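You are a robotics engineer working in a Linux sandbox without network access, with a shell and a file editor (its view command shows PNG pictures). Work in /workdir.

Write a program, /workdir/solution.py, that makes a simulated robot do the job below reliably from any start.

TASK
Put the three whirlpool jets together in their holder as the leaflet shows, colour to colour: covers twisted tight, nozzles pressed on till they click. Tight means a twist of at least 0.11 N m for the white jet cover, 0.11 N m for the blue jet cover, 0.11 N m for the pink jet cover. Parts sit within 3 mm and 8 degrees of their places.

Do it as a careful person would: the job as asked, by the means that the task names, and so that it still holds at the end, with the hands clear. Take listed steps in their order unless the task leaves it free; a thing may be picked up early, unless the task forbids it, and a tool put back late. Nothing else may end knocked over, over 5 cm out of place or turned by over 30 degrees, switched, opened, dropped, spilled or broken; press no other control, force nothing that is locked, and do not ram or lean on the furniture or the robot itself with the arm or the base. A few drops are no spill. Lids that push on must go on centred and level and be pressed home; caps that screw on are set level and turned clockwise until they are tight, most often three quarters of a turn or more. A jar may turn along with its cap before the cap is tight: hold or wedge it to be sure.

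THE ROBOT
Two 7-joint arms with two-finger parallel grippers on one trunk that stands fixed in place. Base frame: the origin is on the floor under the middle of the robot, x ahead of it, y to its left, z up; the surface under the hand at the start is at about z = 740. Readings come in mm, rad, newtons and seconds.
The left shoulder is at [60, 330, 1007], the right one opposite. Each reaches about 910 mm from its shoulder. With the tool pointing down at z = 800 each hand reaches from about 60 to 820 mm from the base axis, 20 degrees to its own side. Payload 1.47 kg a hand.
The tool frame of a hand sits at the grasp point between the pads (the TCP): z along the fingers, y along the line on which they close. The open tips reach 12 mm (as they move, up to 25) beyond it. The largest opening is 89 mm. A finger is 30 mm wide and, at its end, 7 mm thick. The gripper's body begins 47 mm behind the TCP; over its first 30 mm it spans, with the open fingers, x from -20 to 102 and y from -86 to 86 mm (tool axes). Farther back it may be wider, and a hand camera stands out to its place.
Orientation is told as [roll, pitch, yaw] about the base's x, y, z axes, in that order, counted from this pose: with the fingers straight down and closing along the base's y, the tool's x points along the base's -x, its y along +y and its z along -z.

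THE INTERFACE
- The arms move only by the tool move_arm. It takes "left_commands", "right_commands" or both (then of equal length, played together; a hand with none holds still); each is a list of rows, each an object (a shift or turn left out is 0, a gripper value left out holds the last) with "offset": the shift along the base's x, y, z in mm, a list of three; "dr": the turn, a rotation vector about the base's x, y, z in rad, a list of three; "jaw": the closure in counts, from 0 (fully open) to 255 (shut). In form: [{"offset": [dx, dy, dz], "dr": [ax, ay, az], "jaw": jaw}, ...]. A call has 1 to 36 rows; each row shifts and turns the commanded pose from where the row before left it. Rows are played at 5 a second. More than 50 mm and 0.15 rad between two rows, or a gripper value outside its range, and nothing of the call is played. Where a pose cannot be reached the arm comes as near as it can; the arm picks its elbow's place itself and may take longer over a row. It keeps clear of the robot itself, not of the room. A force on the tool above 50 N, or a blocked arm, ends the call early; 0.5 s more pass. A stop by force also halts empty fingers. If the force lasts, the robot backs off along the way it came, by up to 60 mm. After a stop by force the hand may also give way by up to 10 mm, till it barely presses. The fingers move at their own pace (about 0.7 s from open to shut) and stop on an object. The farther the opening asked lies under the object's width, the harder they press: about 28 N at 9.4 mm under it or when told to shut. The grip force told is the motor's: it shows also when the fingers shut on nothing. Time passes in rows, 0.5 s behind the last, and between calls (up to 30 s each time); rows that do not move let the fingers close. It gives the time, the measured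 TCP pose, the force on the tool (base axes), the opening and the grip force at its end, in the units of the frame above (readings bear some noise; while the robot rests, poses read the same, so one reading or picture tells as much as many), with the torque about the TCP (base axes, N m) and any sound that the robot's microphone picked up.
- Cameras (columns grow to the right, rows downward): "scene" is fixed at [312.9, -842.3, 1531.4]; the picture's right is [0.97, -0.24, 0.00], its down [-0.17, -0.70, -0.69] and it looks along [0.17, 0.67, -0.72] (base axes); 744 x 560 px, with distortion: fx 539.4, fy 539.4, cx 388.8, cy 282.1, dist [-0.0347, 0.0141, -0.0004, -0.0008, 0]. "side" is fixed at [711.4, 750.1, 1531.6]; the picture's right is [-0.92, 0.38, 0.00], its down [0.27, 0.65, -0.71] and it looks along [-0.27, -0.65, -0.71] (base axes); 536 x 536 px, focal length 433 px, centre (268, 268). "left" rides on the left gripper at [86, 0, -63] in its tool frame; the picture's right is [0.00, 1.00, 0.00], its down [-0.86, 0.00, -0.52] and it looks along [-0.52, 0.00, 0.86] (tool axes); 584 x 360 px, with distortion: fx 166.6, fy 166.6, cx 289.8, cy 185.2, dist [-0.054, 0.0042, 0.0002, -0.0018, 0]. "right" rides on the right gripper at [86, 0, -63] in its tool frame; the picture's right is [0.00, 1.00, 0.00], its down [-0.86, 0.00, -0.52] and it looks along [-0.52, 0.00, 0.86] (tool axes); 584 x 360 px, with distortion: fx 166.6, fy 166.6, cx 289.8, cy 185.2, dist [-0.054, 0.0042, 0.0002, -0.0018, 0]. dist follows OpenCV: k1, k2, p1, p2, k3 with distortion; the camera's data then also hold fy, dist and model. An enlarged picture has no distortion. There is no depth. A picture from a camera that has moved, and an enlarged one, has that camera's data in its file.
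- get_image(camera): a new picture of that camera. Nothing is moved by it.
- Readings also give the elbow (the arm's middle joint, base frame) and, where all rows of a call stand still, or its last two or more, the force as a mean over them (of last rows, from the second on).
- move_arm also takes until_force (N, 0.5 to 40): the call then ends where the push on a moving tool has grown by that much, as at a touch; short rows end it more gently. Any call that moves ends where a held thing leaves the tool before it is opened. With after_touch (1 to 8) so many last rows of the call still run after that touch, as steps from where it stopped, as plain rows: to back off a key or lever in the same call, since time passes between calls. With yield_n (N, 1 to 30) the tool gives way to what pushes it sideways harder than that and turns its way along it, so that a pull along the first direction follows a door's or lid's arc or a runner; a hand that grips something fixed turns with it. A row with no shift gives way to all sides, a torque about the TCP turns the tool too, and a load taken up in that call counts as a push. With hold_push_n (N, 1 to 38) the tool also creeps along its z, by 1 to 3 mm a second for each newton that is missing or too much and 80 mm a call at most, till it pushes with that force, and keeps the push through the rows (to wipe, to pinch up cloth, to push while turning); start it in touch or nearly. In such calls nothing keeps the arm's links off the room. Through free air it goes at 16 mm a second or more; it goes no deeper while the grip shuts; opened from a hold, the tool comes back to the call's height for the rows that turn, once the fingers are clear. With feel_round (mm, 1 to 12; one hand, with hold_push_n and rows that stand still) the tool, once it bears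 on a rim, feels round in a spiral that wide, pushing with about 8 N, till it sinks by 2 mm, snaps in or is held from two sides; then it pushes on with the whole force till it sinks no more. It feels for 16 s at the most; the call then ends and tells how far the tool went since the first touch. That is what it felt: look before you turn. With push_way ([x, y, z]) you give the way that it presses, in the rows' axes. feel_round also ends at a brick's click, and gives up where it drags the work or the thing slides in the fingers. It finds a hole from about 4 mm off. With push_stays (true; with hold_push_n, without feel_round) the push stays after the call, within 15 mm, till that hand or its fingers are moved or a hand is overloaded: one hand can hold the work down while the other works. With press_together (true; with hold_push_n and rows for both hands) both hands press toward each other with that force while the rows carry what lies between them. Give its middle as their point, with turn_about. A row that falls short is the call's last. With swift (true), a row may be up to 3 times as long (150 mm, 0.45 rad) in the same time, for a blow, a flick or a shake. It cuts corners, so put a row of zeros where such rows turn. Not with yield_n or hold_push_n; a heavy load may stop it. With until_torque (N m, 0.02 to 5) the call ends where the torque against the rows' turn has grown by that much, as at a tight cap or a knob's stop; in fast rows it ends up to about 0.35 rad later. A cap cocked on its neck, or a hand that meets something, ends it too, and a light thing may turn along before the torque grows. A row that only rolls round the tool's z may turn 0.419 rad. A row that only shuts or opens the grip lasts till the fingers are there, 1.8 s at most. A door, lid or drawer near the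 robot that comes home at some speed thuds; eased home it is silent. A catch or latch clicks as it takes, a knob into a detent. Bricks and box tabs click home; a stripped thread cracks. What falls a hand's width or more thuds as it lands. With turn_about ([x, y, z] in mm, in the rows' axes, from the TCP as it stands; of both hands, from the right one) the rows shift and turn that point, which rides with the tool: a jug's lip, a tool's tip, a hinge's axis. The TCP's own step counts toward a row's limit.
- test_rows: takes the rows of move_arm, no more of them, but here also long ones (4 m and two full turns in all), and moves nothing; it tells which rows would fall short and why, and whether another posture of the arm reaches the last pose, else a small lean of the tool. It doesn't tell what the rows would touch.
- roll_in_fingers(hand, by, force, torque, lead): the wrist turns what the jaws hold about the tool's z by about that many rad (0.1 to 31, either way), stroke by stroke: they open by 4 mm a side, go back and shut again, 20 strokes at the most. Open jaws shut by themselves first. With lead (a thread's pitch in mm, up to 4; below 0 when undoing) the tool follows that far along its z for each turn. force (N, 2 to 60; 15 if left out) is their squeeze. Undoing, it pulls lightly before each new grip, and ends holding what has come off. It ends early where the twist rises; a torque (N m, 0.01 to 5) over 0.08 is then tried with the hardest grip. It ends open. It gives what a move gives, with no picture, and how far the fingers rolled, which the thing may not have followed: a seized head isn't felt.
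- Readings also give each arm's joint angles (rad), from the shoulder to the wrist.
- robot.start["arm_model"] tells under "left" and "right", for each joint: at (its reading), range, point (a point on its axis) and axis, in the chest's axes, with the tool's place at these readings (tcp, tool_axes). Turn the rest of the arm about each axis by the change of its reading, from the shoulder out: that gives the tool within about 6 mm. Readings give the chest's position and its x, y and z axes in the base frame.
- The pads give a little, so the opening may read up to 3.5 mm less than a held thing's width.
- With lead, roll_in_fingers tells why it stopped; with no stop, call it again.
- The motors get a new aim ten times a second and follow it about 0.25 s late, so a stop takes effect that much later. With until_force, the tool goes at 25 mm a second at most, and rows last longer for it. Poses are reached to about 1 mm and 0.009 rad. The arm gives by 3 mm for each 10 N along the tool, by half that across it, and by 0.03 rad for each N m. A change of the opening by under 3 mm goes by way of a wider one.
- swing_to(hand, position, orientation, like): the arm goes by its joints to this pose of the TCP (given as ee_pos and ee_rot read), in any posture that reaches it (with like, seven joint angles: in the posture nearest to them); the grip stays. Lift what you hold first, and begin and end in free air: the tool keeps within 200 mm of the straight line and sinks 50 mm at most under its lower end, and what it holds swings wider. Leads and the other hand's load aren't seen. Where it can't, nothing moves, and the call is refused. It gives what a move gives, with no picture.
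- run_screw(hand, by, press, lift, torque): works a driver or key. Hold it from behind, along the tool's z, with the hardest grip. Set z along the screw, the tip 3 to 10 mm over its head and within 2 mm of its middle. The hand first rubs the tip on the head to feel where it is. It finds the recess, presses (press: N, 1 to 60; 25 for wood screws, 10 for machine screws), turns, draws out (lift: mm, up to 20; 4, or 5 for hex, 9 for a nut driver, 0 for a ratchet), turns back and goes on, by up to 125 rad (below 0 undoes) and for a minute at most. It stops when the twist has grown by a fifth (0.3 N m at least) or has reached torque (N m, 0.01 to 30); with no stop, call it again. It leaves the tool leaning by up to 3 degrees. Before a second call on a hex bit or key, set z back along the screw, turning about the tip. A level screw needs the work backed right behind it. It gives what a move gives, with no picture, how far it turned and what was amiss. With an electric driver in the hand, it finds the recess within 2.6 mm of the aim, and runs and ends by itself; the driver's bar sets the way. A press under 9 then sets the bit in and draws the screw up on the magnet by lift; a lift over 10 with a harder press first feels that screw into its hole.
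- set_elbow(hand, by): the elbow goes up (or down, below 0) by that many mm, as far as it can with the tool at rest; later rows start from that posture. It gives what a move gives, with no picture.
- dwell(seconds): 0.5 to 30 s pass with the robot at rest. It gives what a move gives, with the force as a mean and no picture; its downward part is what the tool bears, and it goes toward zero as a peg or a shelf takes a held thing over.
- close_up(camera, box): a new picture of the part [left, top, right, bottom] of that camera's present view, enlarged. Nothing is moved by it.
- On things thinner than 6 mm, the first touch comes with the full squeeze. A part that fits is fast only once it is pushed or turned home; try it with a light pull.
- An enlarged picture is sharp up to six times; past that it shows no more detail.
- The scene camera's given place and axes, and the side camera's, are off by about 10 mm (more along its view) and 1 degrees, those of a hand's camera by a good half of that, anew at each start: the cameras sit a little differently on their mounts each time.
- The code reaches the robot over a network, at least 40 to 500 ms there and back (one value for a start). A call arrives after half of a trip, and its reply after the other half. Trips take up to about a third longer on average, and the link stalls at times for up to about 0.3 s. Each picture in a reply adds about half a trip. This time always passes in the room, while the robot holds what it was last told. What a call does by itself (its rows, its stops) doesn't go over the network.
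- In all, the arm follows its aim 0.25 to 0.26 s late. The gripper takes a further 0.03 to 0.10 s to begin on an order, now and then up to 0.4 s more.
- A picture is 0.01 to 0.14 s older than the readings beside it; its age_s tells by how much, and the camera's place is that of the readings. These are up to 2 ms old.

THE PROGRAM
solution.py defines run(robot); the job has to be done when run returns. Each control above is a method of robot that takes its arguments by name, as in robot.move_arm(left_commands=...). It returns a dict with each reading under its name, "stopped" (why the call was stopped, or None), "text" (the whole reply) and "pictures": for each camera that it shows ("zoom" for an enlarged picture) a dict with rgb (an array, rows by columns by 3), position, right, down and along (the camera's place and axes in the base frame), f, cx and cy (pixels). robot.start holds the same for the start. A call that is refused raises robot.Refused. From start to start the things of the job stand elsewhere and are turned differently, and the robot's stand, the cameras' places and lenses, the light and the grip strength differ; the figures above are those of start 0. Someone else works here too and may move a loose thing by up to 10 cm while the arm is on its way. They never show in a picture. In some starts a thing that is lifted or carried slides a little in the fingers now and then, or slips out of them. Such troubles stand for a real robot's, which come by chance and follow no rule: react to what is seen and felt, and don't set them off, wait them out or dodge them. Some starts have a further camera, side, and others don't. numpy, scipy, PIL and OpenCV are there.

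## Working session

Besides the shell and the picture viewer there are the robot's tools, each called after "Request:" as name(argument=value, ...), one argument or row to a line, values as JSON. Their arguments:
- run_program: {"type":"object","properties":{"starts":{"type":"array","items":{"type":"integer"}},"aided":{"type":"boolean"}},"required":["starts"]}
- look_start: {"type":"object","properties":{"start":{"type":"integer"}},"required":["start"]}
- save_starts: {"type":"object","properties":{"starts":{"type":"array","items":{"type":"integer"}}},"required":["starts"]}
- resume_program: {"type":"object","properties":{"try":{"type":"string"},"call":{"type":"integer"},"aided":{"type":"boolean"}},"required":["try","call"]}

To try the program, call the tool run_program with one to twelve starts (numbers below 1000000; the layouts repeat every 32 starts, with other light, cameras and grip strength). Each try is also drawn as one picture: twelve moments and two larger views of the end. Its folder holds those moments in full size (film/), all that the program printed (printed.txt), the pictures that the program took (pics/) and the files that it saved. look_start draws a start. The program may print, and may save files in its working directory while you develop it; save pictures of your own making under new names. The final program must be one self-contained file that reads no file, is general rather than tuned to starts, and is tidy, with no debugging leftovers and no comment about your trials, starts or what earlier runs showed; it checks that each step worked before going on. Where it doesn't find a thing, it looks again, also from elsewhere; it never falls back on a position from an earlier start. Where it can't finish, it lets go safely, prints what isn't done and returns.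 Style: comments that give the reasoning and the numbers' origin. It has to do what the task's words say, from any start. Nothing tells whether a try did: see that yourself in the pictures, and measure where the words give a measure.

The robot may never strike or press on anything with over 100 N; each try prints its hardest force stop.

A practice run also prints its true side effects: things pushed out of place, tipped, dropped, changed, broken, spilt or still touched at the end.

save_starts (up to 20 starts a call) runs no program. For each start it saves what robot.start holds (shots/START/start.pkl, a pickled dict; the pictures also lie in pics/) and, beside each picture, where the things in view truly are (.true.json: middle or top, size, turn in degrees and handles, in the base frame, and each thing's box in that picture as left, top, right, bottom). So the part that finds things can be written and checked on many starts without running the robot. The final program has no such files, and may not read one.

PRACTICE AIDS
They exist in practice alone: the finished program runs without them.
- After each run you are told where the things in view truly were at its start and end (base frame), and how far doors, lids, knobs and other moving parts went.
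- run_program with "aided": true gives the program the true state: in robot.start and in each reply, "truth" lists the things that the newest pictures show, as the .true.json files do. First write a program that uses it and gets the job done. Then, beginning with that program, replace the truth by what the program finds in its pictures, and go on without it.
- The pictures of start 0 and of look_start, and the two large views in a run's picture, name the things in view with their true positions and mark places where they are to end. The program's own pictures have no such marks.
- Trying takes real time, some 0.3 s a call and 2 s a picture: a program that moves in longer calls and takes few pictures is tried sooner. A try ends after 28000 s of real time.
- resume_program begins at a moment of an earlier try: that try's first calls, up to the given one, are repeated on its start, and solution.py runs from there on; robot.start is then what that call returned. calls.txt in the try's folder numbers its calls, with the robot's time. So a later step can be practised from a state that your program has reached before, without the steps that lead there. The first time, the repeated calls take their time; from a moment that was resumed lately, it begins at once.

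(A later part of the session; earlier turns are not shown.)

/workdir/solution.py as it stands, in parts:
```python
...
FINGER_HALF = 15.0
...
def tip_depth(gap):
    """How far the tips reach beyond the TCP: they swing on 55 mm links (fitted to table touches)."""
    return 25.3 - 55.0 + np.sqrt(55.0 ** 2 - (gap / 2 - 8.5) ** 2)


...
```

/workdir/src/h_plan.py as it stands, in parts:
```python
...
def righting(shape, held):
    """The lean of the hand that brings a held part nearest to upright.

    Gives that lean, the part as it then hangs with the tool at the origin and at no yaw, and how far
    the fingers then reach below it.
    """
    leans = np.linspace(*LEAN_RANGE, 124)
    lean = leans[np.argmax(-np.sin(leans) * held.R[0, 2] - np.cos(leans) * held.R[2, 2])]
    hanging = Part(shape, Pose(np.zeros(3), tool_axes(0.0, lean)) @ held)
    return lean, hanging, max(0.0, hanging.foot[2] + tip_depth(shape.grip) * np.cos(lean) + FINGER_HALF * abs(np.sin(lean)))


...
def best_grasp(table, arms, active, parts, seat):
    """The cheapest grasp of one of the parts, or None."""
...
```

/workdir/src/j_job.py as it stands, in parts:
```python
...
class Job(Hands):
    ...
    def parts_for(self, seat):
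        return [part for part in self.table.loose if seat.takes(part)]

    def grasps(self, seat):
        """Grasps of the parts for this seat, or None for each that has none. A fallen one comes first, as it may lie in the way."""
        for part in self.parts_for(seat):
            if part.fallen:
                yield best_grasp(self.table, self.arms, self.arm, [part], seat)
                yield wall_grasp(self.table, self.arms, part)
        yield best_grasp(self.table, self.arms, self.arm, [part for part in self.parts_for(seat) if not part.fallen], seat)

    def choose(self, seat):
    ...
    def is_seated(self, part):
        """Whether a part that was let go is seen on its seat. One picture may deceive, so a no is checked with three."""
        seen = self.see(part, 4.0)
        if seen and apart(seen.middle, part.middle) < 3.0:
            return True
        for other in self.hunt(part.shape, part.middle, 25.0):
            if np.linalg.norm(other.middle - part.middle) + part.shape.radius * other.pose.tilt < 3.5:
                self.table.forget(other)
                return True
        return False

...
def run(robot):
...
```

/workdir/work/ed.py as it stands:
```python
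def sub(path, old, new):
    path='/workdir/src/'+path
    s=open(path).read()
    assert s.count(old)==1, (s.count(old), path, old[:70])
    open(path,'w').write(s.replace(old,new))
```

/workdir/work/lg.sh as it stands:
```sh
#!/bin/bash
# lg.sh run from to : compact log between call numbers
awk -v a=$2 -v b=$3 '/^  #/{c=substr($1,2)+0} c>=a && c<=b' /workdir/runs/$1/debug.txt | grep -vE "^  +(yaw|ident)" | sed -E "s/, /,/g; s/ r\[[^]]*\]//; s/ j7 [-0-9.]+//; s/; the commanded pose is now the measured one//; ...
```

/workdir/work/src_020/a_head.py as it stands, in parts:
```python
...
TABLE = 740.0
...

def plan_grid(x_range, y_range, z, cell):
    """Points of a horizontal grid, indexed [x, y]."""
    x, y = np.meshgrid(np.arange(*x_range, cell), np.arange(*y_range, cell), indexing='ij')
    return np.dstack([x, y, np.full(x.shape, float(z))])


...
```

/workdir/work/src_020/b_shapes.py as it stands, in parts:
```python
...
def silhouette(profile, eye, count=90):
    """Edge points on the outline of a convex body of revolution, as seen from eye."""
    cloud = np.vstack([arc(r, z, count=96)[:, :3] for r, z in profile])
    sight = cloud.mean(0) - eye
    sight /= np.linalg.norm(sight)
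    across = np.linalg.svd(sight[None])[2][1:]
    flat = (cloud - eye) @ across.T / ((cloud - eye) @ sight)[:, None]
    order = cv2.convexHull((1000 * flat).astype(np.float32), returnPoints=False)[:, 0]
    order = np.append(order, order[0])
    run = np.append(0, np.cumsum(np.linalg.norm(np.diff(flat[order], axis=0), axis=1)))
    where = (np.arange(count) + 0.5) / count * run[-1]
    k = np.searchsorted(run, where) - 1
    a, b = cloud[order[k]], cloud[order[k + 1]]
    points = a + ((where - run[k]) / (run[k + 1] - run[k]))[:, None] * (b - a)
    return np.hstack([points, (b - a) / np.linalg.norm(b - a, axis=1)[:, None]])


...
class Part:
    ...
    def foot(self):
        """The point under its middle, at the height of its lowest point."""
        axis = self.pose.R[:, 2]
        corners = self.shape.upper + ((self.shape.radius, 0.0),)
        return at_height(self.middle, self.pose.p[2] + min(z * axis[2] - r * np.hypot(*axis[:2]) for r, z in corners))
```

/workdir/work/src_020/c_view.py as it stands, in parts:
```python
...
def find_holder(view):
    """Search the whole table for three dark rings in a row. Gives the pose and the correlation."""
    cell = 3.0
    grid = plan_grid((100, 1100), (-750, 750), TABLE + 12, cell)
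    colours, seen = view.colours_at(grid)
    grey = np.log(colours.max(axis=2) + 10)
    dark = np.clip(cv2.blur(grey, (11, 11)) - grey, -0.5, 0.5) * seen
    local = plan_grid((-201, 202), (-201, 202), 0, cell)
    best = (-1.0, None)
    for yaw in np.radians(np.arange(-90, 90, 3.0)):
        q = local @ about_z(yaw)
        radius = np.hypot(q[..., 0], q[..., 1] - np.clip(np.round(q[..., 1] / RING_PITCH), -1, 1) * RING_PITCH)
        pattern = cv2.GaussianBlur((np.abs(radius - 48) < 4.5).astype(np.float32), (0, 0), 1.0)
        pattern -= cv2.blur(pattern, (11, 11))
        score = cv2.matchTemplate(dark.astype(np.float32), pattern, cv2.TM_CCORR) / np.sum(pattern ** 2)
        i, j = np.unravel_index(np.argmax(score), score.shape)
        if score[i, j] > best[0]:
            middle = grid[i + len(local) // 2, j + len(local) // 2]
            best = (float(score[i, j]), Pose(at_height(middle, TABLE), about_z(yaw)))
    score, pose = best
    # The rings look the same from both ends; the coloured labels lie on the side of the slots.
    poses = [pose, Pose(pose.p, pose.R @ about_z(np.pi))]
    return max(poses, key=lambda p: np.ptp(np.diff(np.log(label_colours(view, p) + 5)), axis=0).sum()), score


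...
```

```bash
cd /workdir/work; python3 - <<'EOF'
from ed import sub
sub('h_plan.py','''    return lean, hanging, max(0.0, hanging.foot[2] + tip_depth(shape.grip) * np.cos(lean) + FINGER_HALF * abs(np.sin(lean)))
''','''    depth = tip_depth(shape.grip) * np.cos(lean) + FINGER_HALF * abs(np.sin(lean))
    return lean, hanging, max(0.0, hanging.foot[2] + depth)
''')
sub('j_job.py','''        """Grasps of the parts for this seat, or None for each that has none. A fallen one comes first, as it may lie in the way."""
        for part in self.parts_for(seat):
            if part.fallen:
''','''        """Grasps of the parts for this seat, or None. Fallen parts come first, as they may lie in the way."""
        parts = self.parts_for(seat)
        for part in parts:
            if part.fallen:
''')
sub('j_job.py','''        yield best_grasp(self.table, self.arms, self.arm, [part for part in self.parts_for(seat) if not part.fallen], seat)
''','''        yield best_grasp(self.table, self.arms, self.arm, [part for part in parts if not part.fallen], seat)
''')
sub('j_job.py','''"""Whether a part that was let go is seen on its seat. One picture may deceive, so a no is checked with three."""''','''"""Whether a part that was let go is seen on its seat. One picture may deceive, so three check a no."""''')
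sub('a_head.py','''def plan_grid(x_range, y_range, z, cell):''','''def plan_grid(x_range, y_range, z, spacing):''')
sub('a_head.py','''np.arange(*x_range, cell), np.arange(*y_range, cell)''','''np.arange(*x_range, spacing), np.arange(*y_range, spacing)''')
sub('b_shapes.py','''    run = np.append(0, np.cumsum(np.linalg.norm(np.diff(flat[order], axis=0), axis=1)))
    where = (np.arange(count) + 0.5) / count * run[-1]
    k = np.searchsorted(run, where) - 1
''','''    length = np.append(0, np.cumsum(np.linalg.norm(np.diff(flat[order], axis=0), axis=1)))
    where = (np.arange(count) + 0.5) / count * length[-1]
    k = np.searchsorted(length, where) - 1
''')
sub('b_shapes.py','((where - run[k]) / (run[k + 1] - run[k]))','((where - length[k]) / (length[k + 1] - length[k]))')
sub('c_view.py','''    cell = 3.0
    grid = plan_grid((100, 1100), (-750, 750), TABLE + 12, cell)''','''    spacing = 3.0
    grid = plan_grid((100, 1100), (-750, 750), TABLE + 12, spacing)''')
sub('c_view.py','plan_grid((-201, 202), (-201, 202), 0, cell)','plan_grid((-201, 202), (-201, 202), 0, spacing)')
EOF
cd ..; bash work/build.sh; awk 'length>120{print FILENAME": "FNR": "length}' solution.py; python3 work/lint.py; bash work/build.sh m5.py; cp -r src work/src_022
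```

```text
2092 solution.py
unused def run
2144 solution.py
```

Request:
run_program(
  starts=[65,67,68,69,70,71,72,74,75,76],
)

```text
start 65: the program ran to its end; ended at 1183 s after 592 calls; force stops 0; side effects: none; picture: runs/022_start65/film.png
truly, at the start (base frame, mm): white jet housing middle [533.0, 327.0, 756.0], turned 167.0 degrees; ceramic bush middle [829.0, 104.0, 744.0], turned -94.0 degrees; impeller middle [450.0, -118.0, 752.0], turned 26.0 degrees; blue jet housing middle [729.0, 85.0, 756.0], turned -132.0 degrees; ceramic bush middle [749.0, -216.0, 744.0], turned 64.0 degrees; impeller middle [487.0, -22.0, 752.0], turned -146.0 degrees; pink jet housing middle [665.0, 301.0, 756.0], turned -70.0 degrees; ceramic bush middle [730.0, 200.0, 744.0], turned -169.0 degrees; impeller middle [797.0, 236.0, 752.0], turned 3.0 degrees; white jet cover middle [753.0, -471.0, 756.0], turned -179.0 degrees; white nozzle middle [662.0, -303.0, 749.0], turned 98.0 degrees; white nozzle middle [618.0, -352.0, 749.0], turned 40.0 degrees; blue jet cover middle [444.0, -529.0, 756.0], turned 43.0 degrees; blue nozzle middle [736.0, -39.0, 749.0], turned 175.0 degrees; blue nozzle middle [695.0, -53.0, 749.0], turned 151.0 degrees; pink jet cover middle [436.0, -346.0, 756.0], turned 54.0 degrees
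truly, at the end (base frame, mm): white jet housing middle [596.0, 75.0, 764.0], turned -90.0 degrees; ceramic bush middle [601.0, -50.0, 756.0], turned -113.0 degrees; impeller middle [601.0, -176.0, 772.0], turned 2.0 degrees; blue jet housing middle [596.0, -50.0, 764.0], turned -91.0 degrees; ceramic bush middle [601.0, -176.0, 756.0], turned 60.0 degrees; impeller middle [601.0, 75.0, 772.0], turned -125.0 degrees; pink jet housing middle [596.0, -176.0, 764.0], turned -90.0 degrees; ceramic bush middle [601.0, 75.0, 756.0], turned 169.0 degrees; impeller middle [601.0, -51.0, 772.0], turned 63.0 degrees; white jet cover middle [601.0, 75.0, 784.0], turned 89.0 degrees; white nozzle middle [601.0, 109.0, 789.0], turned 22.0 degrees; white nozzle middle [600.0, 41.0, 789.0], turned 174.0 degrees; blue jet cover middle [601.0, -50.0, 784.0], turned 90.0 degrees; blue nozzle middle [601.0, -84.0, 789.0], turned 85.0 degrees; blue nozzle middle [601.0, -16.0, 789.0], turned 75.0 degrees; pink jet cover middle [600.0, -176.0, 784.0], turned 90.0 degrees
236 s: the housing is not seen where it was.
All three jets are put together.

start 67: the program ran to its end; ended at 1073 s after 629 calls; force stops 0; side effects: none; picture: runs/022_start67/film.png
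truly, at the start (base frame, mm): white jet housing middle [335.0, 388.0, 756.0], turned -174.0 degrees; ceramic bush middle [618.0, 282.0, 744.0], turned -27.0 degrees; impeller middle [431.0, 262.0, 752.0], turned 14.0 degrees; blue jet housing middle [394.0, 75.0, 756.0], turned 130.0 degrees; ceramic bush middle [403.0, -67.0, 744.0], turned -79.0 degrees; impeller middle [682.0, 9.0, 752.0], turned 82.0 degrees; pink jet housing middle [629.0, 431.0, 756.0], turned -128.0 degrees; ceramic bush middle [761.0, -127.0, 744.0], turned 10.0 degrees; impeller middle [755.0, 203.0, 752.0], turned -113.0 degrees; white jet cover middle [727.0, -409.0, 756.0], turned 1.0 degrees; white nozzle middle [646.0, -244.0, 749.0], turned -115.0 degrees; white nozzle middle [711.0, 127.0, 749.0], turned 165.0 degrees; blue jet cover middle [429.0, -487.0, 756.0], turned 120.0 degrees; blue nozzle middle [757.0, -296.0, 749.0], turned 13.0 degrees; blue nozzle middle [737.0, -75.0, 749.0], turned 22.0 degrees; pink jet cover middle [327.0, -164.0, 756.0], turned -130.0 degrees
truly, at the end (base frame, mm): white jet housing middle [546.0, 125.0, 764.0], turned -89.0 degrees; ceramic bush middle [551.0, 125.0, 756.0], turned -48.0 degrees; impeller middle [551.0, 125.0, 772.0], turned -8.0 degrees; blue jet housing middle [546.0, 0.0, 764.0], turned -89.0 degrees; ceramic bush middle [551.0, -125.0, 756.0], turned -98.0 degrees; impeller middle [550.0, -125.0, 772.0], turned 161.0 degrees; pink jet housing middle [546.0, -125.0, 764.0], turned -90.0 degrees; ceramic bush middle [551.0, 0.0, 756.0], turned 10.0 degrees; impeller middle [551.0, 0.0, 772.0], turned -154.0 degrees; white jet cover middle [551.0, 125.0, 784.0], turned -89.0 degrees; white nozzle middle [551.0, 91.0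, 789.0], turned 5.0 degrees; white nozzle middle [550.0, 159.0, 789.0], turned 45.0 degrees; blue jet cover middle [551.0, 0.0, 784.0], turned 90.0 degrees; blue nozzle middle [550.0, 34.0, 789.0], turned -150.0 degrees; blue nozzle middle [551.0, -34.0, 789.0], turned -111.0 degrees; pink jet cover middle [550.0, -125.0, 784.0], turned 91.0 degrees
146 s: the housing has shifted in the fingers.
422 s: the impeller is not seen where it was.
856 s: the right hand did not get through: stopped in row 2 (right hand): the held thing left the tool; the commanded pose is now the measured one.
All three jets are put together.

start 68: the program ran to its end; ended at 955 s after 551 calls; force stops 0; side effects: none; picture: runs/022_start68/film.png
truly, at the start (base frame, mm): white jet housing middle [567.0, 473.0, 756.0], turned 107.0 degrees; ceramic bush middle [668.0, -68.0, 744.0], turned -179.0 degrees; impeller middle [446.0, 62.0, 752.0], turned -67.0 degrees; blue jet housing middle [443.0, 333.0, 756.0], turned 107.0 degrees; ceramic bush middle [443.0, 173.0, 744.0], turned 88.0 degrees; impeller middle [655.0, 57.0, 752.0], turned -155.0 degrees; pink jet housing middle [703.0, 356.0, 756.0], turned 13.0 degrees; ceramic bush middle [782.0, 238.0, 744.0], turned 67.0 degrees; impeller middle [691.0, 220.0, 752.0], turned -167.0 degrees; white jet cover middle [647.0, -392.0, 756.0], turned 78.0 degrees; white nozzle middle [748.0, -279.0, 749.0], turned -176.0 degrees; white nozzle middle [685.0, -131.0, 749.0], turned 16.0 degrees; blue jet cover middle [483.0, -466.0, 756.0], turned 157.0 degrees; blue nozzle middle [714.0, -71.0, 749.0], turned -171.0 degrees; blue nozzle middle [688.0, -241.0, 749.0], turned -82.0 degrees; pink jet cover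 middle [331.0, -240.0, 756.0], turned -4.0 degrees
truly, at the end (base frame, mm): white jet housing middle [546.0, 124.0, 764.0], turned -90.0 degrees; ceramic bush middle [551.0, -125.0, 756.0], turned 179.0 degrees; impeller middle [551.0, 124.0, 772.0], turned -48.0 degrees; blue jet housing middle [546.0, -1.0, 764.0], turned -90.0 degrees; ceramic bush middle [550.0, 124.0, 756.0], turned 94.0 degrees; impeller middle [551.0, -126.0, 772.0], turned -137.0 degrees; pink jet housing middle [546.0, -125.0, 764.0], turned -90.0 degrees; ceramic bush middle [550.0, 0.0, 756.0], turned 64.0 degrees; impeller middle [550.0, -1.0, 772.0], turned 171.0 degrees; white jet cover middle [550.0, 124.0, 784.0], turned -90.0 degrees; white nozzle middle [550.0, 90.0, 789.0], turned -41.0 degrees; white nozzle middle [551.0, 158.0, 789.0], turned -44.0 degrees; blue jet cover middle [550.0, -1.0, 784.0], turned 90.0 degrees; blue nozzle middle [551.0, -35.0, 789.0], turned 100.0 degrees; blue nozzle middle [550.0, 33.0, 789.0], turned 83.0 degrees; pink jet cover middle [551.0, -125.0, 784.0], turned -91.0 degrees
100 s: the housing is not seen where it was.
All three jets are put together.

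start 69: the program ran to its end; ended at 1251 s after 637 calls; force stops 0; side effects: none; picture: runs/022_start69/film.png
truly, at the start (base frame, mm): white jet housing middle [492.0, 469.0, 756.0], turned 77.0 degrees; ceramic bush middle [601.0, -199.0, 744.0], turned 165.0 degrees; impeller middle [652.0, 312.0, 752.0], turned -156.0 degrees; blue jet housing middle [516.0, 304.0, 756.0], turned 45.0 degrees; ceramic bush middle [718.0, 400.0, 744.0], turned 179.0 degrees; impeller middle [767.0, -11.0, 752.0], turned -55.0 degrees; pink jet housing middle [807.0, 448.0, 756.0], turned -92.0 degrees; ceramic bush middle [771.0, 72.0, 744.0], turned -87.0 degrees; impeller middle [751.0, 267.0, 752.0], turned -154.0 degrees; white jet cover middle [784.0, -334.0, 756.0], turned -63.0 degrees; white nozzle middle [623.0, -355.0, 749.0], turned -148.0 degrees; white nozzle middle [783.0, -85.0, 749.0], turned 75.0 degrees; blue jet cover middle [537.0, -375.0, 756.0], turned -99.0 degrees; blue nozzle middle [749.0, -144.0, 749.0], turned 84.0 degrees; blue nozzle middle [389.0, -19.0, 749.0], turned -127.0 degrees; pink jet cover middle [388.0, -114.0, 756.0], turned -167.0 degrees
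truly, at the end (base frame, mm): white jet housing middle [596.0, 175.0, 764.0], turned -90.0 degrees; ceramic bush middle [601.0, -76.0, 756.0], turned -172.0 degrees; impeller middle [601.0, 175.0, 772.0], turned -162.0 degrees; blue jet housing middle [596.0, 49.0, 764.0], turned -90.0 degrees; ceramic bush middle [601.0, 175.0, 756.0], turned 169.0 degrees; impeller middle [601.0, 49.0, 772.0], turned -53.0 degrees; pink jet housing middle [596.0, -75.0, 764.0], turned -90.0 degrees; ceramic bush middle [601.0, 49.0, 756.0], turned 172.0 degrees; impeller middle [601.0, -76.0, 772.0], turned -94.0 degrees; white jet cover middle [601.0, 175.0, 784.0], turned -88.0 degrees; white nozzle middle [600.0, 209.0, 789.0], turned 153.0 degrees; white nozzle middle [602.0, 141.0, 789.0], turned 149.0 degrees; blue jet cover middle [601.0, 49.0, 784.0], turned -90.0 degrees; blue nozzle middle [601.0, 15.0, 789.0], turned -170.0 degrees; blue nozzle middle [601.0, 83.0, 789.0], turned 142.0 degrees; pink jet cover middle [601.0, -75.0, 784.0], turned -90.0 degrees
412 s: the impeller is not seen where it was.
434 s: the left hand did not get through: stopped in row 1 (left hand): the held thing left the tool; the commanded pose is now the measured one.
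629 s: the cover touched before it was down on the table.
All three jets are put together.

start 70: the program ran to its end; ended at 1187 s after 593 calls; force stops 0; side effects: none; picture: runs/022_start70/film.png
truly, at the start (base frame, mm): white jet housing middle [460.0, 505.0, 756.0], turned 156.0 degrees; ceramic bush middle [366.0, 60.0, 744.0], turned -34.0 degrees; impeller middle [541.0, 308.0, 752.0], turned 114.0 degrees; blue jet housing middle [341.0, 347.0, 756.0], turned -34.0 degrees; ceramic bush middle [665.0, -26.0, 744.0], turned -115.0 degrees; impeller middle [353.0, 129.0, 752.0], turned -56.0 degrees; pink jet housing middle [697.0, 433.0, 756.0], turned 31.0 degrees; ceramic bush middle [762.0, 58.0, 744.0], turned -110.0 degrees; impeller middle [655.0, 296.0, 752.0], turned -170.0 degrees; white jet cover middle [714.0, -302.0, 756.0], turned -70.0 degrees; white nozzle middle [634.0, -195.0, 749.0], turned -52.0 degrees; white nozzle middle [579.0, -248.0, 749.0], turned -41.0 degrees; blue jet cover middle [427.0, -432.0, 756.0], turned 73.0 degrees; blue nozzle middle [691.0, 189.0, 749.0], turned -5.0 degrees; blue nozzle middle [430.0, -57.0, 749.0], turned 148.0 degrees; pink jet cover middle [432.0, -186.0, 756.0], turned -109.0 degrees
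truly, at the end (base frame, mm): white jet housing middle [546.0, 175.0, 764.0], turned -90.0 degrees; impeller middle [551.0, 174.0, 772.0], turned 94.0 degrees; blue jet housing middle [547.0, 50.0, 768.0], turned -93.0 degrees; ceramic bush middle [551.0, -74.0, 756.0], turned -118.0 degrees; impeller middle [551.0, -74.0, 772.0], turned -54.0 degrees; pink jet housing middle [546.0, -75.0, 764.0], turned -90.0 degrees; ceramic bush middle [550.0, 50.0, 759.0], turned 149.0 degrees; impeller middle [552.0, 50.0, 776.0], turned 148.0 degrees; white jet cover middle [551.0, 175.0, 784.0], turned 90.0 degrees; white nozzle middle [550.0, 209.0, 789.0], turned -109.0 degrees; white nozzle middle [551.0, 141.0, 789.0], turned 46.0 degrees; blue jet cover middle [553.0, 50.0, 787.0], turned 88.0 degrees; blue nozzle middle [552.0, 16.0, 792.0], turned -169.0 degrees; blue nozzle middle [554.0, 84.0, 793.0], turned -18.0 degrees; pink jet cover middle [550.0, -75.0, 784.0], turned 91.0 degrees; pink nozzle middle [551.0, -109.0, 789.0], turned 2.0 degrees
595 s: the cover has shifted in the fingers.
628 s: the left hand did not get through: stopped in row 11 (left hand): the held thing left the tool; the commanded pose is now the measured one.
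All three jets are put together.

start 71: the program ran to its end; ended at 940 s after 537 calls; force stops 0; side effects: none; picture: runs/022_start71/film.png
truly, at the start (base frame, mm): white jet housing middle [492.0, 421.0, 756.0], turned 71.0 degrees; ceramic bush middle [426.0, -54.0, 744.0], turned 107.0 degrees; impeller middle [741.0, 136.0, 752.0], turned 139.0 degrees; blue jet housing middle [375.0, 133.0, 756.0], turned 48.0 degrees; ceramic bush middle [660.0, -219.0, 744.0], turned 146.0 degrees; impeller middle [601.0, 144.0, 752.0], turned -106.0 degrees; pink jet housing middle [766.0, 294.0, 756.0], turned 46.0 degrees; ceramic bush middle [655.0, -35.0, 744.0], turned 121.0 degrees; impeller middle [716.0, 40.0, 752.0], turned 59.0 degrees; white jet cover middle [765.0, -404.0, 756.0], turned -175.0 degrees; white nozzle middle [405.0, -177.0, 749.0], turned -25.0 degrees; white nozzle middle [353.0, -173.0, 749.0], turned -149.0 degrees; blue jet cover middle [538.0, -535.0, 756.0], turned -44.0 degrees; blue nozzle middle [676.0, -382.0, 749.0], turned 99.0 degrees; blue nozzle middle [743.0, -211.0, 749.0], turned 128.0 degrees; pink jet cover middle [482.0, -395.0, 756.0], turned -4.0 degrees
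truly, at the end (base frame, mm): white jet housing middle [546.0, 24.0, 764.0], turned -90.0 degrees; ceramic bush middle [550.0, 24.0, 756.0], turned 106.0 degrees; impeller middle [551.0, -100.0, 772.0], turned -162.0 degrees; blue jet housing middle [546.0, -100.0, 764.0], turned -91.0 degrees; ceramic bush middle [551.0, -225.0, 756.0], turned 148.0 degrees; impeller middle [550.0, 24.0, 772.0], turned -126.0 degrees; pink jet housing middle [546.0, -225.0, 764.0], turned -90.0 degrees; ceramic bush middle [551.0, -100.0, 756.0], turned 130.0 degrees; impeller middle [551.0, -225.0, 772.0], turned 46.0 degrees; white jet cover middle [551.0, 24.0, 784.0], turned 89.0 degrees; white nozzle middle [551.0, 58.0, 789.0], turned 157.0 degrees; white nozzle middle [550.0, -10.0, 789.0], turned 45.0 degrees; blue jet cover middle [551.0, -101.0, 784.0], turned -90.0 degrees; blue nozzle middle [551.0, -67.0, 789.0], turned -97.0 degrees; blue nozzle middle [550.0, -135.0, 789.0], turned -127.0 degrees; pink jet cover middle [551.0, -225.0, 784.0], turned -90.0 degrees
188 s: the housing has shifted in the fingers.
All three jets are put together.

start 72: the program ran to its end; ended at 976 s after 575 calls; force stops 0; side effects: none; picture: runs/022_start72/film.png
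truly, at the start (base frame, mm): white jet housing middle [398.0, 513.0, 756.0], turned 141.0 degrees; ceramic bush middle [346.0, 262.0, 744.0], turned -94.0 degrees; impeller middle [650.0, 89.0, 752.0], turned 173.0 degrees; blue jet housing middle [532.0, 374.0, 756.0], turned -71.0 degrees; ceramic bush middle [717.0, -27.0, 744.0], turned 56.0 degrees; impeller middle [652.0, 210.0, 752.0], turned -146.0 degrees; pink jet housing middle [697.0, 443.0, 756.0], turned 134.0 degrees; ceramic bush middle [702.0, -89.0, 744.0], turned 104.0 degrees; impeller middle [746.0, 129.0, 752.0], turned -150.0 degrees; white jet cover middle [602.0, -390.0, 756.0], turned 2.0 degrees; white nozzle middle [802.0, -295.0, 749.0], turned 113.0 degrees; white nozzle middle [653.0, -248.0, 749.0], turned -31.0 degrees; blue jet cover middle [366.0, -424.0, 756.0], turned 97.0 degrees; blue nozzle middle [506.0, -206.0, 749.0], turned -176.0 degrees; blue nozzle middle [617.0, -307.0, 749.0], turned 113.0 degrees; pink jet cover middle [364.0, -108.0, 756.0], turned 60.0 degrees
truly, at the end (base frame, mm): white jet housing middle [546.0, 174.0, 764.0], turned -90.0 degrees; ceramic bush middle [550.0, 174.0, 756.0], turned -98.0 degrees; impeller middle [551.0, -76.0, 772.0], turned -148.0 degrees; blue jet housing middle [546.0, 50.0, 764.0], turned -90.0 degrees; ceramic bush middle [551.0, 50.0, 756.0], turned 14.0 degrees; impeller middle [550.0, 174.0, 772.0], turned -164.0 degrees; pink jet housing middle [546.0, -76.0, 764.0], turned -91.0 degrees; ceramic bush middle [550.0, -76.0, 756.0], turned 120.0 degrees; impeller middle [551.0, 50.0, 772.0], turned -171.0 degrees; white jet cover middle [550.0, 174.0, 784.0], turned 89.0 degrees; white nozzle middle [550.0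, 140.0, 789.0], turned -75.0 degrees; white nozzle middle [551.0, 208.0, 789.0], turned -91.0 degrees; blue jet cover middle [550.0, 50.0, 784.0], turned -90.0 degrees; blue nozzle middle [551.0, 84.0, 789.0], turned -14.0 degrees; blue nozzle middle [550.0, 16.0, 789.0], turned -8.0 degrees; pink jet cover middle [550.0, -76.0, 784.0], turned 90.0 degrees
768 s: the nozzle is not seen where it was.
All three jets are put together.

start 74: the program ran to its end; ended at 1041 s after 599 calls; force stops 0; side effects: none; picture: runs/022_start74/film.png
truly, at the start (base frame, mm): white jet housing middle [376.0, 357.0, 756.0], turned -66.0 degrees; ceramic bush middle [674.0, -115.0, 744.0], turned -161.0 degrees; impeller middle [782.0, 244.0, 752.0], turned 10.0 degrees; blue jet housing middle [502.0, 207.0, 756.0], turned 54.0 degrees; ceramic bush middle [759.0, -255.0, 744.0], turned -151.0 degrees; impeller middle [736.0, -28.0, 752.0], turned 97.0 degrees; pink jet housing middle [650.0, 269.0, 756.0], turned 14.0 degrees; ceramic bush middle [410.0, -9.0, 744.0], turned -72.0 degrees; impeller middle [722.0, 101.0, 752.0], turned -170.0 degrees; white jet cover middle [662.0, -369.0, 756.0], turned 38.0 degrees; white nozzle middle [448.0, -343.0, 749.0], turned 141.0 degrees; white nozzle middle [415.0, -88.0, 749.0], turned -4.0 degrees; blue jet cover middle [601.0, -570.0, 756.0], turned 47.0 degrees; blue nozzle middle [421.0, -135.0, 749.0], turned 150.0 degrees; blue nozzle middle [437.0, -239.0, 749.0], turned -76.0 degrees; pink jet cover middle [333.0, -472.0, 756.0], turned 101.0 degrees
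truly, at the end (base frame, mm): white jet housing middle [546.0, 25.0, 764.0], turned -90.0 degrees; ceramic bush middle [550.0, -225.0, 756.0], turned -158.0 degrees; impeller middle [550.0, -225.0, 772.0], turned -8.0 degrees; blue jet housing middle [546.0, -100.0, 764.0], turned -90.0 degrees; ceramic bush middle [551.0, -100.0, 756.0], turned -151.0 degrees; impeller middle [551.0, -100.0, 772.0], turned 67.0 degrees; pink jet housing middle [546.0, -225.0, 764.0], turned -90.0 degrees; ceramic bush middle [551.0, 25.0, 756.0], turned -72.0 degrees; impeller middle [551.0, 25.0, 772.0], turned -151.0 degrees; white jet cover middle [551.0, 25.0, 784.0], turned -91.0 degrees; white nozzle middle [550.0, -9.0, 789.0], turned 8.0 degrees; white nozzle middle [551.0, 59.0, 789.0], turned 43.0 degrees; blue jet cover middle [550.0, -100.0, 784.0], turned 90.0 degrees; blue nozzle middle [550.0, -66.0, 789.0], turned -59.0 degrees; blue nozzle middle [551.0, -134.0, 789.0], turned 179.0 degrees; pink jet cover middle [551.0, -225.0, 784.0], turned 93.0 degrees
114 s: the left hand did not get through: stopped in row 8 (left hand): the held thing left the tool; the commanded pose is now the measured one.
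208 s: the housing has shifted in the fingers.
567 s: the right hand did not get through: stopped in row 8 (right hand): the held thing left the tool; the commanded pose is now the measured one.
736 s: the cover has shifted in the fingers.
All three jets are put together.

start 75: the program ran to its end; ended at 1079 s after 536 calls; force stops 0; side effects: none; picture: runs/022_start75/film.png
truly, at the start (base frame, mm): white jet housing middle [458.0, 391.0, 756.0], turned -79.0 degrees; ceramic bush middle [446.0, -44.0, 744.0], turned 166.0 degrees; impeller middle [695.0, 187.0, 752.0], turned -155.0 degrees; blue jet housing middle [540.0, 242.0, 756.0], turned 69.0 degrees; ceramic bush middle [707.0, -36.0, 744.0], turned -102.0 degrees; impeller middle [747.0, 299.0, 752.0], turned 95.0 degrees; pink jet housing middle [628.0, 396.0, 756.0], turned -131.0 degrees; ceramic bush middle [331.0, 55.0, 744.0], turned -6.0 degrees; impeller middle [740.0, 92.0, 752.0], turned 150.0 degrees; white jet cover middle [623.0, -332.0, 756.0], turned -59.0 degrees; white nozzle middle [765.0, -105.0, 749.0], turned 139.0 degrees; white nozzle middle [649.0, -168.0, 749.0], turned -81.0 degrees; blue jet cover middle [592.0, -524.0, 756.0], turned -144.0 degrees; blue nozzle middle [414.0, -91.0, 749.0], turned 47.0 degrees; blue nozzle middle [370.0, -40.0, 749.0], turned -140.0 degrees; pink jet cover middle [374.0, -319.0, 756.0], turned 39.0 degrees
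truly, at the end (base frame, mm): white jet housing middle [546.0, 75.0, 764.0], turned -89.0 degrees; ceramic bush middle [550.0, -176.0, 756.0], turned 135.0 degrees; impeller middle [551.0, 75.0, 772.0], turned -179.0 degrees; blue jet housing middle [546.0, -50.0, 764.0], turned -91.0 degrees; ceramic bush middle [550.0, -50.0, 756.0], turned -100.0 degrees; impeller middle [550.0, -176.0, 772.0], turned 18.0 degrees; pink jet housing middle [546.0, -175.0, 764.0], turned -91.0 degrees; impeller middle [551.0, -50.0, 772.0], turned -163.0 degrees; white jet cover middle [550.0, 75.0, 784.0], turned 90.0 degrees; white nozzle middle [550.0, 41.0, 789.0], turned 65.0 degrees; white nozzle middle [550.0, 110.0, 790.0], turned 76.0 degrees; blue jet cover middle [551.0, -50.0, 784.0], turned -89.0 degrees; blue nozzle middle [550.0, -16.0, 789.0], turned -177.0 degrees; blue nozzle middle [551.0, -84.0, 789.0], turned 43.0 degrees; pink jet cover middle [550.0, -175.0, 784.0], turned -90.0 degrees; pink nozzle middle [550.0, -209.0, 789.0], turned 92.0 degrees
All three jets are put together.

start 76: the program ran to its end; ended at 1006 s after 541 calls; force stops 0; side effects: none; picture: runs/022_start76/film.png
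truly, at the start (base frame, mm): white jet housing middle [357.0, 324.0, 756.0], turned 25.0 degrees; ceramic bush middle [382.0, 108.0, 744.0], turned -107.0 degrees; impeller middle [713.0, -57.0, 752.0], turned -51.0 degrees; blue jet housing middle [529.0, 308.0, 756.0], turned 76.0 degrees; ceramic bush middle [509.0, -249.0, 744.0], turned 149.0 degrees; impeller middle [685.0, 81.0, 752.0], turned -172.0 degrees; pink jet housing middle [693.0, 409.0, 756.0], turned 142.0 degrees; ceramic bush middle [677.0, 197.0, 744.0], turned -2.0 degrees; impeller middle [751.0, 271.0, 752.0], turned 52.0 degrees; white jet cover middle [623.0, -288.0, 756.0], turned -85.0 degrees; white nozzle middle [689.0, 22.0, 749.0], turned 130.0 degrees; white nozzle middle [771.0, 195.0, 749.0], turned -162.0 degrees; blue jet cover middle [559.0, -425.0, 756.0], turned 92.0 degrees; blue nozzle middle [819.0, -210.0, 749.0], turned -163.0 degrees; blue nozzle middle [711.0, -203.0, 749.0], turned -63.0 degrees; pink jet cover middle [389.0, -215.0, 756.0], turned -50.0 degrees
truly, at the end (base frame, mm): white jet housing middle [546.0, 124.0, 764.0], turned -91.0 degrees; ceramic bush middle [551.0, 0.0, 756.0], turned -120.0 degrees; impeller middle [551.0, -1.0, 772.0], turned -72.0 degrees; blue jet housing middle [546.0, -1.0, 764.0], turned -91.0 degrees; ceramic bush middle [550.0, -126.0, 756.0], turned 173.0 degrees; impeller middle [550.0, 124.0, 772.0], turned -173.0 degrees; pink jet housing middle [546.0, -126.0, 764.0], turned -90.0 degrees; ceramic bush middle [550.0, 124.0, 756.0], turned -27.0 degrees; impeller middle [550.0, -126.0, 772.0], turned 113.0 degrees; white jet cover middle [550.0, 124.0, 784.0], turned 89.0 degrees; white nozzle middle [550.0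, 158.0, 789.0], turned 42.0 degrees; white nozzle middle [550.0, 90.0, 789.0], turned -13.0 degrees; blue jet cover middle [551.0, -1.0, 784.0], turned 90.0 degrees; blue nozzle middle [550.0, -35.0, 789.0], turned 107.0 degrees; blue nozzle middle [551.0, 33.0, 789.0], turned 103.0 degrees; pink jet cover middle [550.0, -126.0, 784.0], turned -90.0 degrees
All three jets are put together.
```

```bash
cd /workdir; grep -nE "^(=====|SEE|RING|SUNK|FELT|TWIST|TROUBLE|LOOSENED|SLID|HUNT)" runs/022_start70/debug.txt | awk '/===== housing 1/,/===== bush 2/; /===== bush 1/,/===== impeller 2/; /===== impeller 1/,/===== cover 2/; /===== cover 1/,/===== nozzle 2 1/; /===== nozzle 1 1/,0' | cut -c1-150
```

```text
222:===== housing 1 0 125
229:SEE housing 0.92 moved [0.76, -0.49, 0.0] yaw 0.225 ring 1 2
261:SEE housing 0.94 moved [0.74, -0.3, 0.0] yaw 0.056 ring 1 1
271:RING 0.831 [-0.6, -0.3, 0.0] 0.005
276:SLID 0.907 0.004
283:SUNK [0.86, -0.24, 0.2] None
289:SEE housing 0.8 moved [0.62, -0.1, 0.0] yaw 0.251 ring 1 1
290:===== bush 2 0 170
353:===== bush 1 0 211
358:SEE bush 0.962 moved [-0.99, -1.32, 0.0] yaw 0.0 ring None None
377:SEE bush 0.919 moved [0.68, 0.21, 0.0] yaw 0.0 ring None None
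389:SEE housing 0.92 moved [0.32, -0.05, 0.0] yaw 0.0 ring 1 1
393:SLID -0.292 0.005
398:SUNK [-0.82, -0.62, -0.5] None
403:SEE bush 0.886 moved [0.05, -0.1, 0.0] yaw 0.0 ring 1 None
404:===== impeller 2 0 245
466:===== impeller 1 0 284
470:SEE impeller 0.886 moved [0.18, -0.94, 0.0] yaw 0.0 ring None None
482:SEE housing 0.949 moved [0.86, 0.13, 0.0] yaw 0.0 ring 1 1
487:SLID -0.194 0.037
491:SUNK [0.36, 0.22, 0.92] None
496:SEE impeller 0.862 moved [-0.69, 0.16, 0.0] yaw 0.0 ring 1 None
497:===== cover 2 0 303
713:===== cover 1 0 412
721:SEE cover 0.933 moved [-0.34, -0.35, 0.0] yaw -0.168 ring 1 1
732:SEE housing 1.0 moved [0.36, 0.14, 0.0] yaw -0.628 ring 1 1
737:SLID 0.916 0.004
742:SUNK [-0.04, 0.34, 1.59] None
745:TWIST stopped in row 25 (right hand): the torque grew by the amount asked; the commanded pose is now the measured one 3.16 -1.013
749:===== nozzle 2 1 435
926:===== nozzle 1 1 554
930:SEE nozzle 0.987 moved [-1.05, -0.36, 0.0] yaw 0.0 ring 1 1
942:SEE cover 0.986 moved [0.06, 0.38, 0.0] yaw -0.149 ring 1 1
946:SLID -0.392 0.0
951:SUNK [0.05, -0.28, -0.28] snap
955:===== nozzle 1 -1 573
961:SEE nozzle 0.967 moved [-0.28, -0.58, 0.0] yaw 0.0 ring 1 1
972:SEE cover 0.589 moved [0.83, 0.48, 0.0] yaw 0.493 ring 1 1
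976:SLID 0.312 0.003
980:SUNK [0.1, -2.83, 0.42] snap
```

```bash
cd /workdir; bash work/lg.sh 022_start70 564 600 210; cat work/t32.py
```

```text
  #564 t1129 l n27  p[550.2,42.8,849.0] F[0.07,-0.23,-0.07] M0.01 gap 18.2/28 
  #565 pic close_up
SEE cover 0.986 moved [0.06,0.38,0.0] yaw -0.149 ring 1 1
  #566 t1132 l n8  p[550.2,88.3,832.1] F[0.2,0.8,-0.2] M0.02 gap 18.2/28 
  #567 pic close_up
LOAD nozzle 0.972 [-1.1,0.25,-0.01] [0.0,0.0,0.0]
SLID -0.392 0.0
  #568 t1135 l n10  p[549.8,88.7,821.3] F[0.0,-0.7,0.6] M-0.01 gap 18.2/28 
  #569 t1137 l n3  p[550.6,90.4,819.1] F[0.2,0.4,0.3] M0.02 gap 18.2/28 
LINED [0.1,0.52,10.52]
  #570 t1140 l n15 {'until_force': 15.0} p[550.6,89.6,808.3] F[-1.3,-0.5,1.8] M-0.04 gap 18.2/28 heard: snap | stopped in row 14 (left hand): the force on the tool changed by as much as was asked; the commanded
SUNK [0.05,-0.28,-0.28] snap
  #571 t1141 l n1  p[550.7,90.0,808.2] F[-0.08,-0.36,-0.21] M-0.01 gap 28.7/0 
  #572 t1143 l n6  p[550.5,90.4,840.1] F[0.5,0.2,0.5] M0.01 gap 28.7/0 
  #573 t1145 l n4  p[550.2,89.5,855.5] F[-0.6,-0.6,-0.9] M0.01 gap 88.7/0 
===== nozzle 1 -1 573
GRASP left nozzle [691.2,189.65,740.29] yaw/tip -1.833 [0.0,-0.0,0.0] wound 4.663 stretch 570.938 cost 1.337 gap 33.0 False
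  #574 t1146 l n2  p[550.3,89.7,855.4] F[-0.01,0.15,-0.16] M-0.02 gap 88.7/0 
  #575 t1149 l n0 {'hand': 'left','position': [550.5815980677029,89.82610057053121,855.3],'orientation': [0.0,0.0,-1.5675602392654944],'like': [0.45502371988879386,0.0,0.0,2.0,0.0,1.2,2.029056134213093]} p[550.
  #576 t1151 l n7  p[692.0,193.1,808.5] F[-0.4,0.2,-0.5] M-0.01 gap 88.4/0 
  #577 pic close_up
SEE nozzle 0.967 moved [-0.28,-0.58,0.0] yaw 0.0 ring 1 1
  #578 t1153 l n2  p[692.2,192.5,807.5] F[0.2,-0.2,0.2] M0.0 gap 33.3/0 
  #579 t1156 l n8 {'until_force': 8.0} p[691.6,192.3,777.2] F[0.1,0.4,0.2] M-0.06 gap 33.3/0 
  #580 t1158 l n7 {'until_force': 8.0} p[692.3,192.6,768.9] F[0.6,0.8,0.3] M-0.01 gap 33.3/0 
  #581 t1159 l n1  p[692.3,192.7,769.0] F[-0.01,0.16,-0.36] M0.0 gap 19.0/28 
HELD [-3.83,-0.48,28.6] gap 19.0
  #582 t1161 l n4  p[691.5,192.4,777.9] F[0.5,0.2,0.0] M-0.02 gap 19.0/28 
  #583 t1163 l n7  p[690.9,193.2,844.6] F[0.0,-0.2,-0.2] M-0.03 gap 19.0/28 
  #584 t1168 l n23  p[550.9,56.1,848.9] F[0.07,-0.03,-0.22] M-0.04 gap 19.0/28 
  #585 pic close_up
SEE cover 0.589 moved [0.83,0.48,0.0] yaw 0.493 ring 1 1
  #586 t1171 l n8  p[552.0,11.5,832.2] F[-0.2,0.2,-0.6] M-0.04 gap 19.0/28 
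  #587 pic close_up
LOAD nozzle 0.991 [0.33,-0.56,-0.0] [0.0,0.0,0.0]
SLID 0.312 0.003
  #588 t1174 l n10  p[551.8,12.3,820.0] F[-0.8,-0.8,0.0] M-0.02 gap 19.0/28 
LINED [0.2,-0.28,10.71]
  #589 t1178 l n15 {'until_force': 15.0} p[551.7,9.7,809.7] F[-0.2,0.9,1.8] M0.0 gap 18.2/29 heard: snap | stopped in row 15 (left hand): the force on the tool changed by as much as was asked; the commanded pos
SUNK [0.1,-2.83,0.42] snap
  #590 t1180 l n1  p[551.6,9.6,809.5] F[0.37,0.07,0.43] M0.01 gap 27.6/0 
  #591 t1182 l n6  p[552.0,9.2,842.0] F[0.9,0.5,-0.7] M-0.01 gap 27.6/0 
  #592 t1183 l n4  p[552.1,9.4,856.3] F[0.3,1.0,-0.7] M0.04 gap 88.8/0 
  #593 t1187 l n14  p[339.4,426.2,959.7] F[-0.28,0.74,-0.06] M-0.01 gap 88.8/0 
# t32.py run call:call.. : tile pictures (rotated), small
import sys; sys.path.insert(0,'/workdir/work')
from lib import *
R=JRun(sys.argv[1]); ims=[]
for c in sys.argv[2:]:
    c=min(k for k in R.m if k>=int(c)); im=load(R.m[c])['rgb']; im=np.ascontiguousarray((255*(im/255.)**.7).astype(np.uint8)[::-1,::-1]); im=cv2.resize(im,None,fx=.75,fy=.75,interpolation=cv2.INTER_AREA)
    cv2.putText(im,str(c),(3,14),0,.5,(255,255,0),1); ims.append(im)
tile(ims,3)
```

```bash
cd /workdir/work; python3 t32.py 022_start70 565 567 585 587 && bash lg.sh 022_start70 425 445 200 | grep -v "^  #4[34][0-9] pic"; ls ../runs/022_start70 ../runs/022_start70/film | head -60 | tr '\n' ' '
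```

```text
  #425 pic close_up
SEE housing 1.0 moved [0.36,0.14,0.0] yaw -0.628 ring 1 1
  #426 t828 r n14  p[549.9,51.6,832.5] F[0.1,0.2,-0.5] M0.02 gap 37.0/28 
  #427 pic close_up
LOAD cover 0.674 [1.54,0.13,-0.01] [-0.0,-0.0,-0.01]
FREE cover 0.876 [0.93,-0.24,1.21] [0.0,-0.0,0.01]
SLID 0.916 0.004
  #428 t832 r n9  p[550.8,50.6,821.9] F[-0.2,0.8,0.2] M-0.02 gap 37.0/29 
  #429 t833 r n3  p[550.9,50.6,820.4] F[0.6,-0.5,-0.7] M0.01 gap 37.0/28 
LINED [-0.01,-0.02,10.99]
  #430 t836 r n11 {'until_force': 8.0} p[550.8,50.9,811.0] F[-0.5,0.4,0.1] M0.0 gap 37.0/28 stopped in row 11 (right hand): the force on the tool changed by as much as was asked; the commanded pose no
SUNK [-0.04,0.34,1.59] None
  #431 t841 r n18 {'until_torque': 0.22,'hold_push_n': 6.0,} p[550.9,49.9,809.2] F[-0.4,-1.2,3.0] M-0.01 gap 37.0/28 
  #432 t849 r n34 {'until_torque': 0.22,'hold_push_n': 6.0,} p[550.6,49.2,808.4] F[-1.1,0.0,0.2] M0.0 gap 37.0/28 stopped in row 25 (right hand): the torque grew by the amount asked
TWIST stopped in row 25 (right hand): the torque grew by the amount asked 3.16 -1.013
  #433 t850 r n1  p[550.6,49.3,808.5] F[0.0,-0.15,-0.1] M0.02 gap 47.5/0 
  #434 t852 r n6  p[550.6,49.0,839.2] F[0.0,0.4,0.1] M-0.01 gap 47.5/0 
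  #435 t854 r n4  p[551.2,49.4,853.9] F[0.1,0.9,0.5] M-0.01 gap 88.9/0 
===== nozzle 2 1 435
GRASP right nozzle [634.74,-194.37,739.01] yaw/tip 1.571 [0.0,-0.0,0.0] wound 4.938 stretch 513.796 cost 11.087 gap 33.0 False
  #436 t857 r n9  p[634.6,-199.3,805.5] F[-0.4,0.0,-0.3] M0.02 gap 88.9/0 
SEE nozzle 0.947 moved [-0.88,0.07,0.0] yaw 0.0 ring 2 2
  #438 t859 r n3  p[635.0,-198.9,806.2] F[0.4,-0.2,-0.5] M-0.01 gap 33.1/0 
  #439 t862 r n8 {'until_force': 8.0} p[634.5,-198.1,776.4] F[-0.4,0.3,-0.7] M0.02 gap 33.1/0 
  #440 t864 r n7 {'until_force': 8.0} p[634.9,-198.1,767.2] F[-0.4,0.3,0.4] M0.02 gap 33.1/0 
  #441 t865 r n1  p[634.8,-198.1,767.2] F[0.14,0.15,-0.02] M-0.03 gap 18.8/28 
HELD [-3.88,0.02,28.19] gap 18.8
  #442 t867 r n4  p[635.4,-197.7,776.1] F[0.1,0.1,0.9] M0.0 gap 18.8/28 
REST [404.01,95.99,739.03] lean/tilt/fall 0.0 0.002 0.0
  #443 t870 r n7  p[634.3,-198.5,844.7] F[0.2,-0.3,-0.1] M0.01 gap 18.8/28 
  #444 t875 r n22  p[406.9,93.7,781.1] F[0.2,0.8,0.4] M0.03 gap 18.8/28 
  #445 t878 r n13 {'until_force': 4.0} p[407.5,94.3,767.0] F[-0.5,-0.5,-0.5] M0.02 gap 18.8/28 stopped in row 12 (right hand): the force on the tool changed by as much as was asked; the commanded pose
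SET [404.37,96.59,738.81] -0.227
../runs/022_start70: calls.txt cp_101.pkl cp_125.pkl cp_170.pkl cp_189.pkl cp_211.pkl cp_245.pkl cp_265.pkl cp_284.pkl cp_303.pkl cp_389.pkl cp_412.pkl cp_435.pkl cp_471.pkl cp_503.pkl cp_522.pkl cp_554.pkl cp_573.pkl cp_79.pkl debug.txt film film.png log.pkl pics printed.txt solution.py  ../runs/022_start70/film: 00_0s.png 01_39s.png 02_78s.png 03_126s.png 04_184s.png 05_265s.png 06_410s.png 07_572s.png 08_758s.png 09_895s.png 10_1048s.png 11_1187s.png 
```

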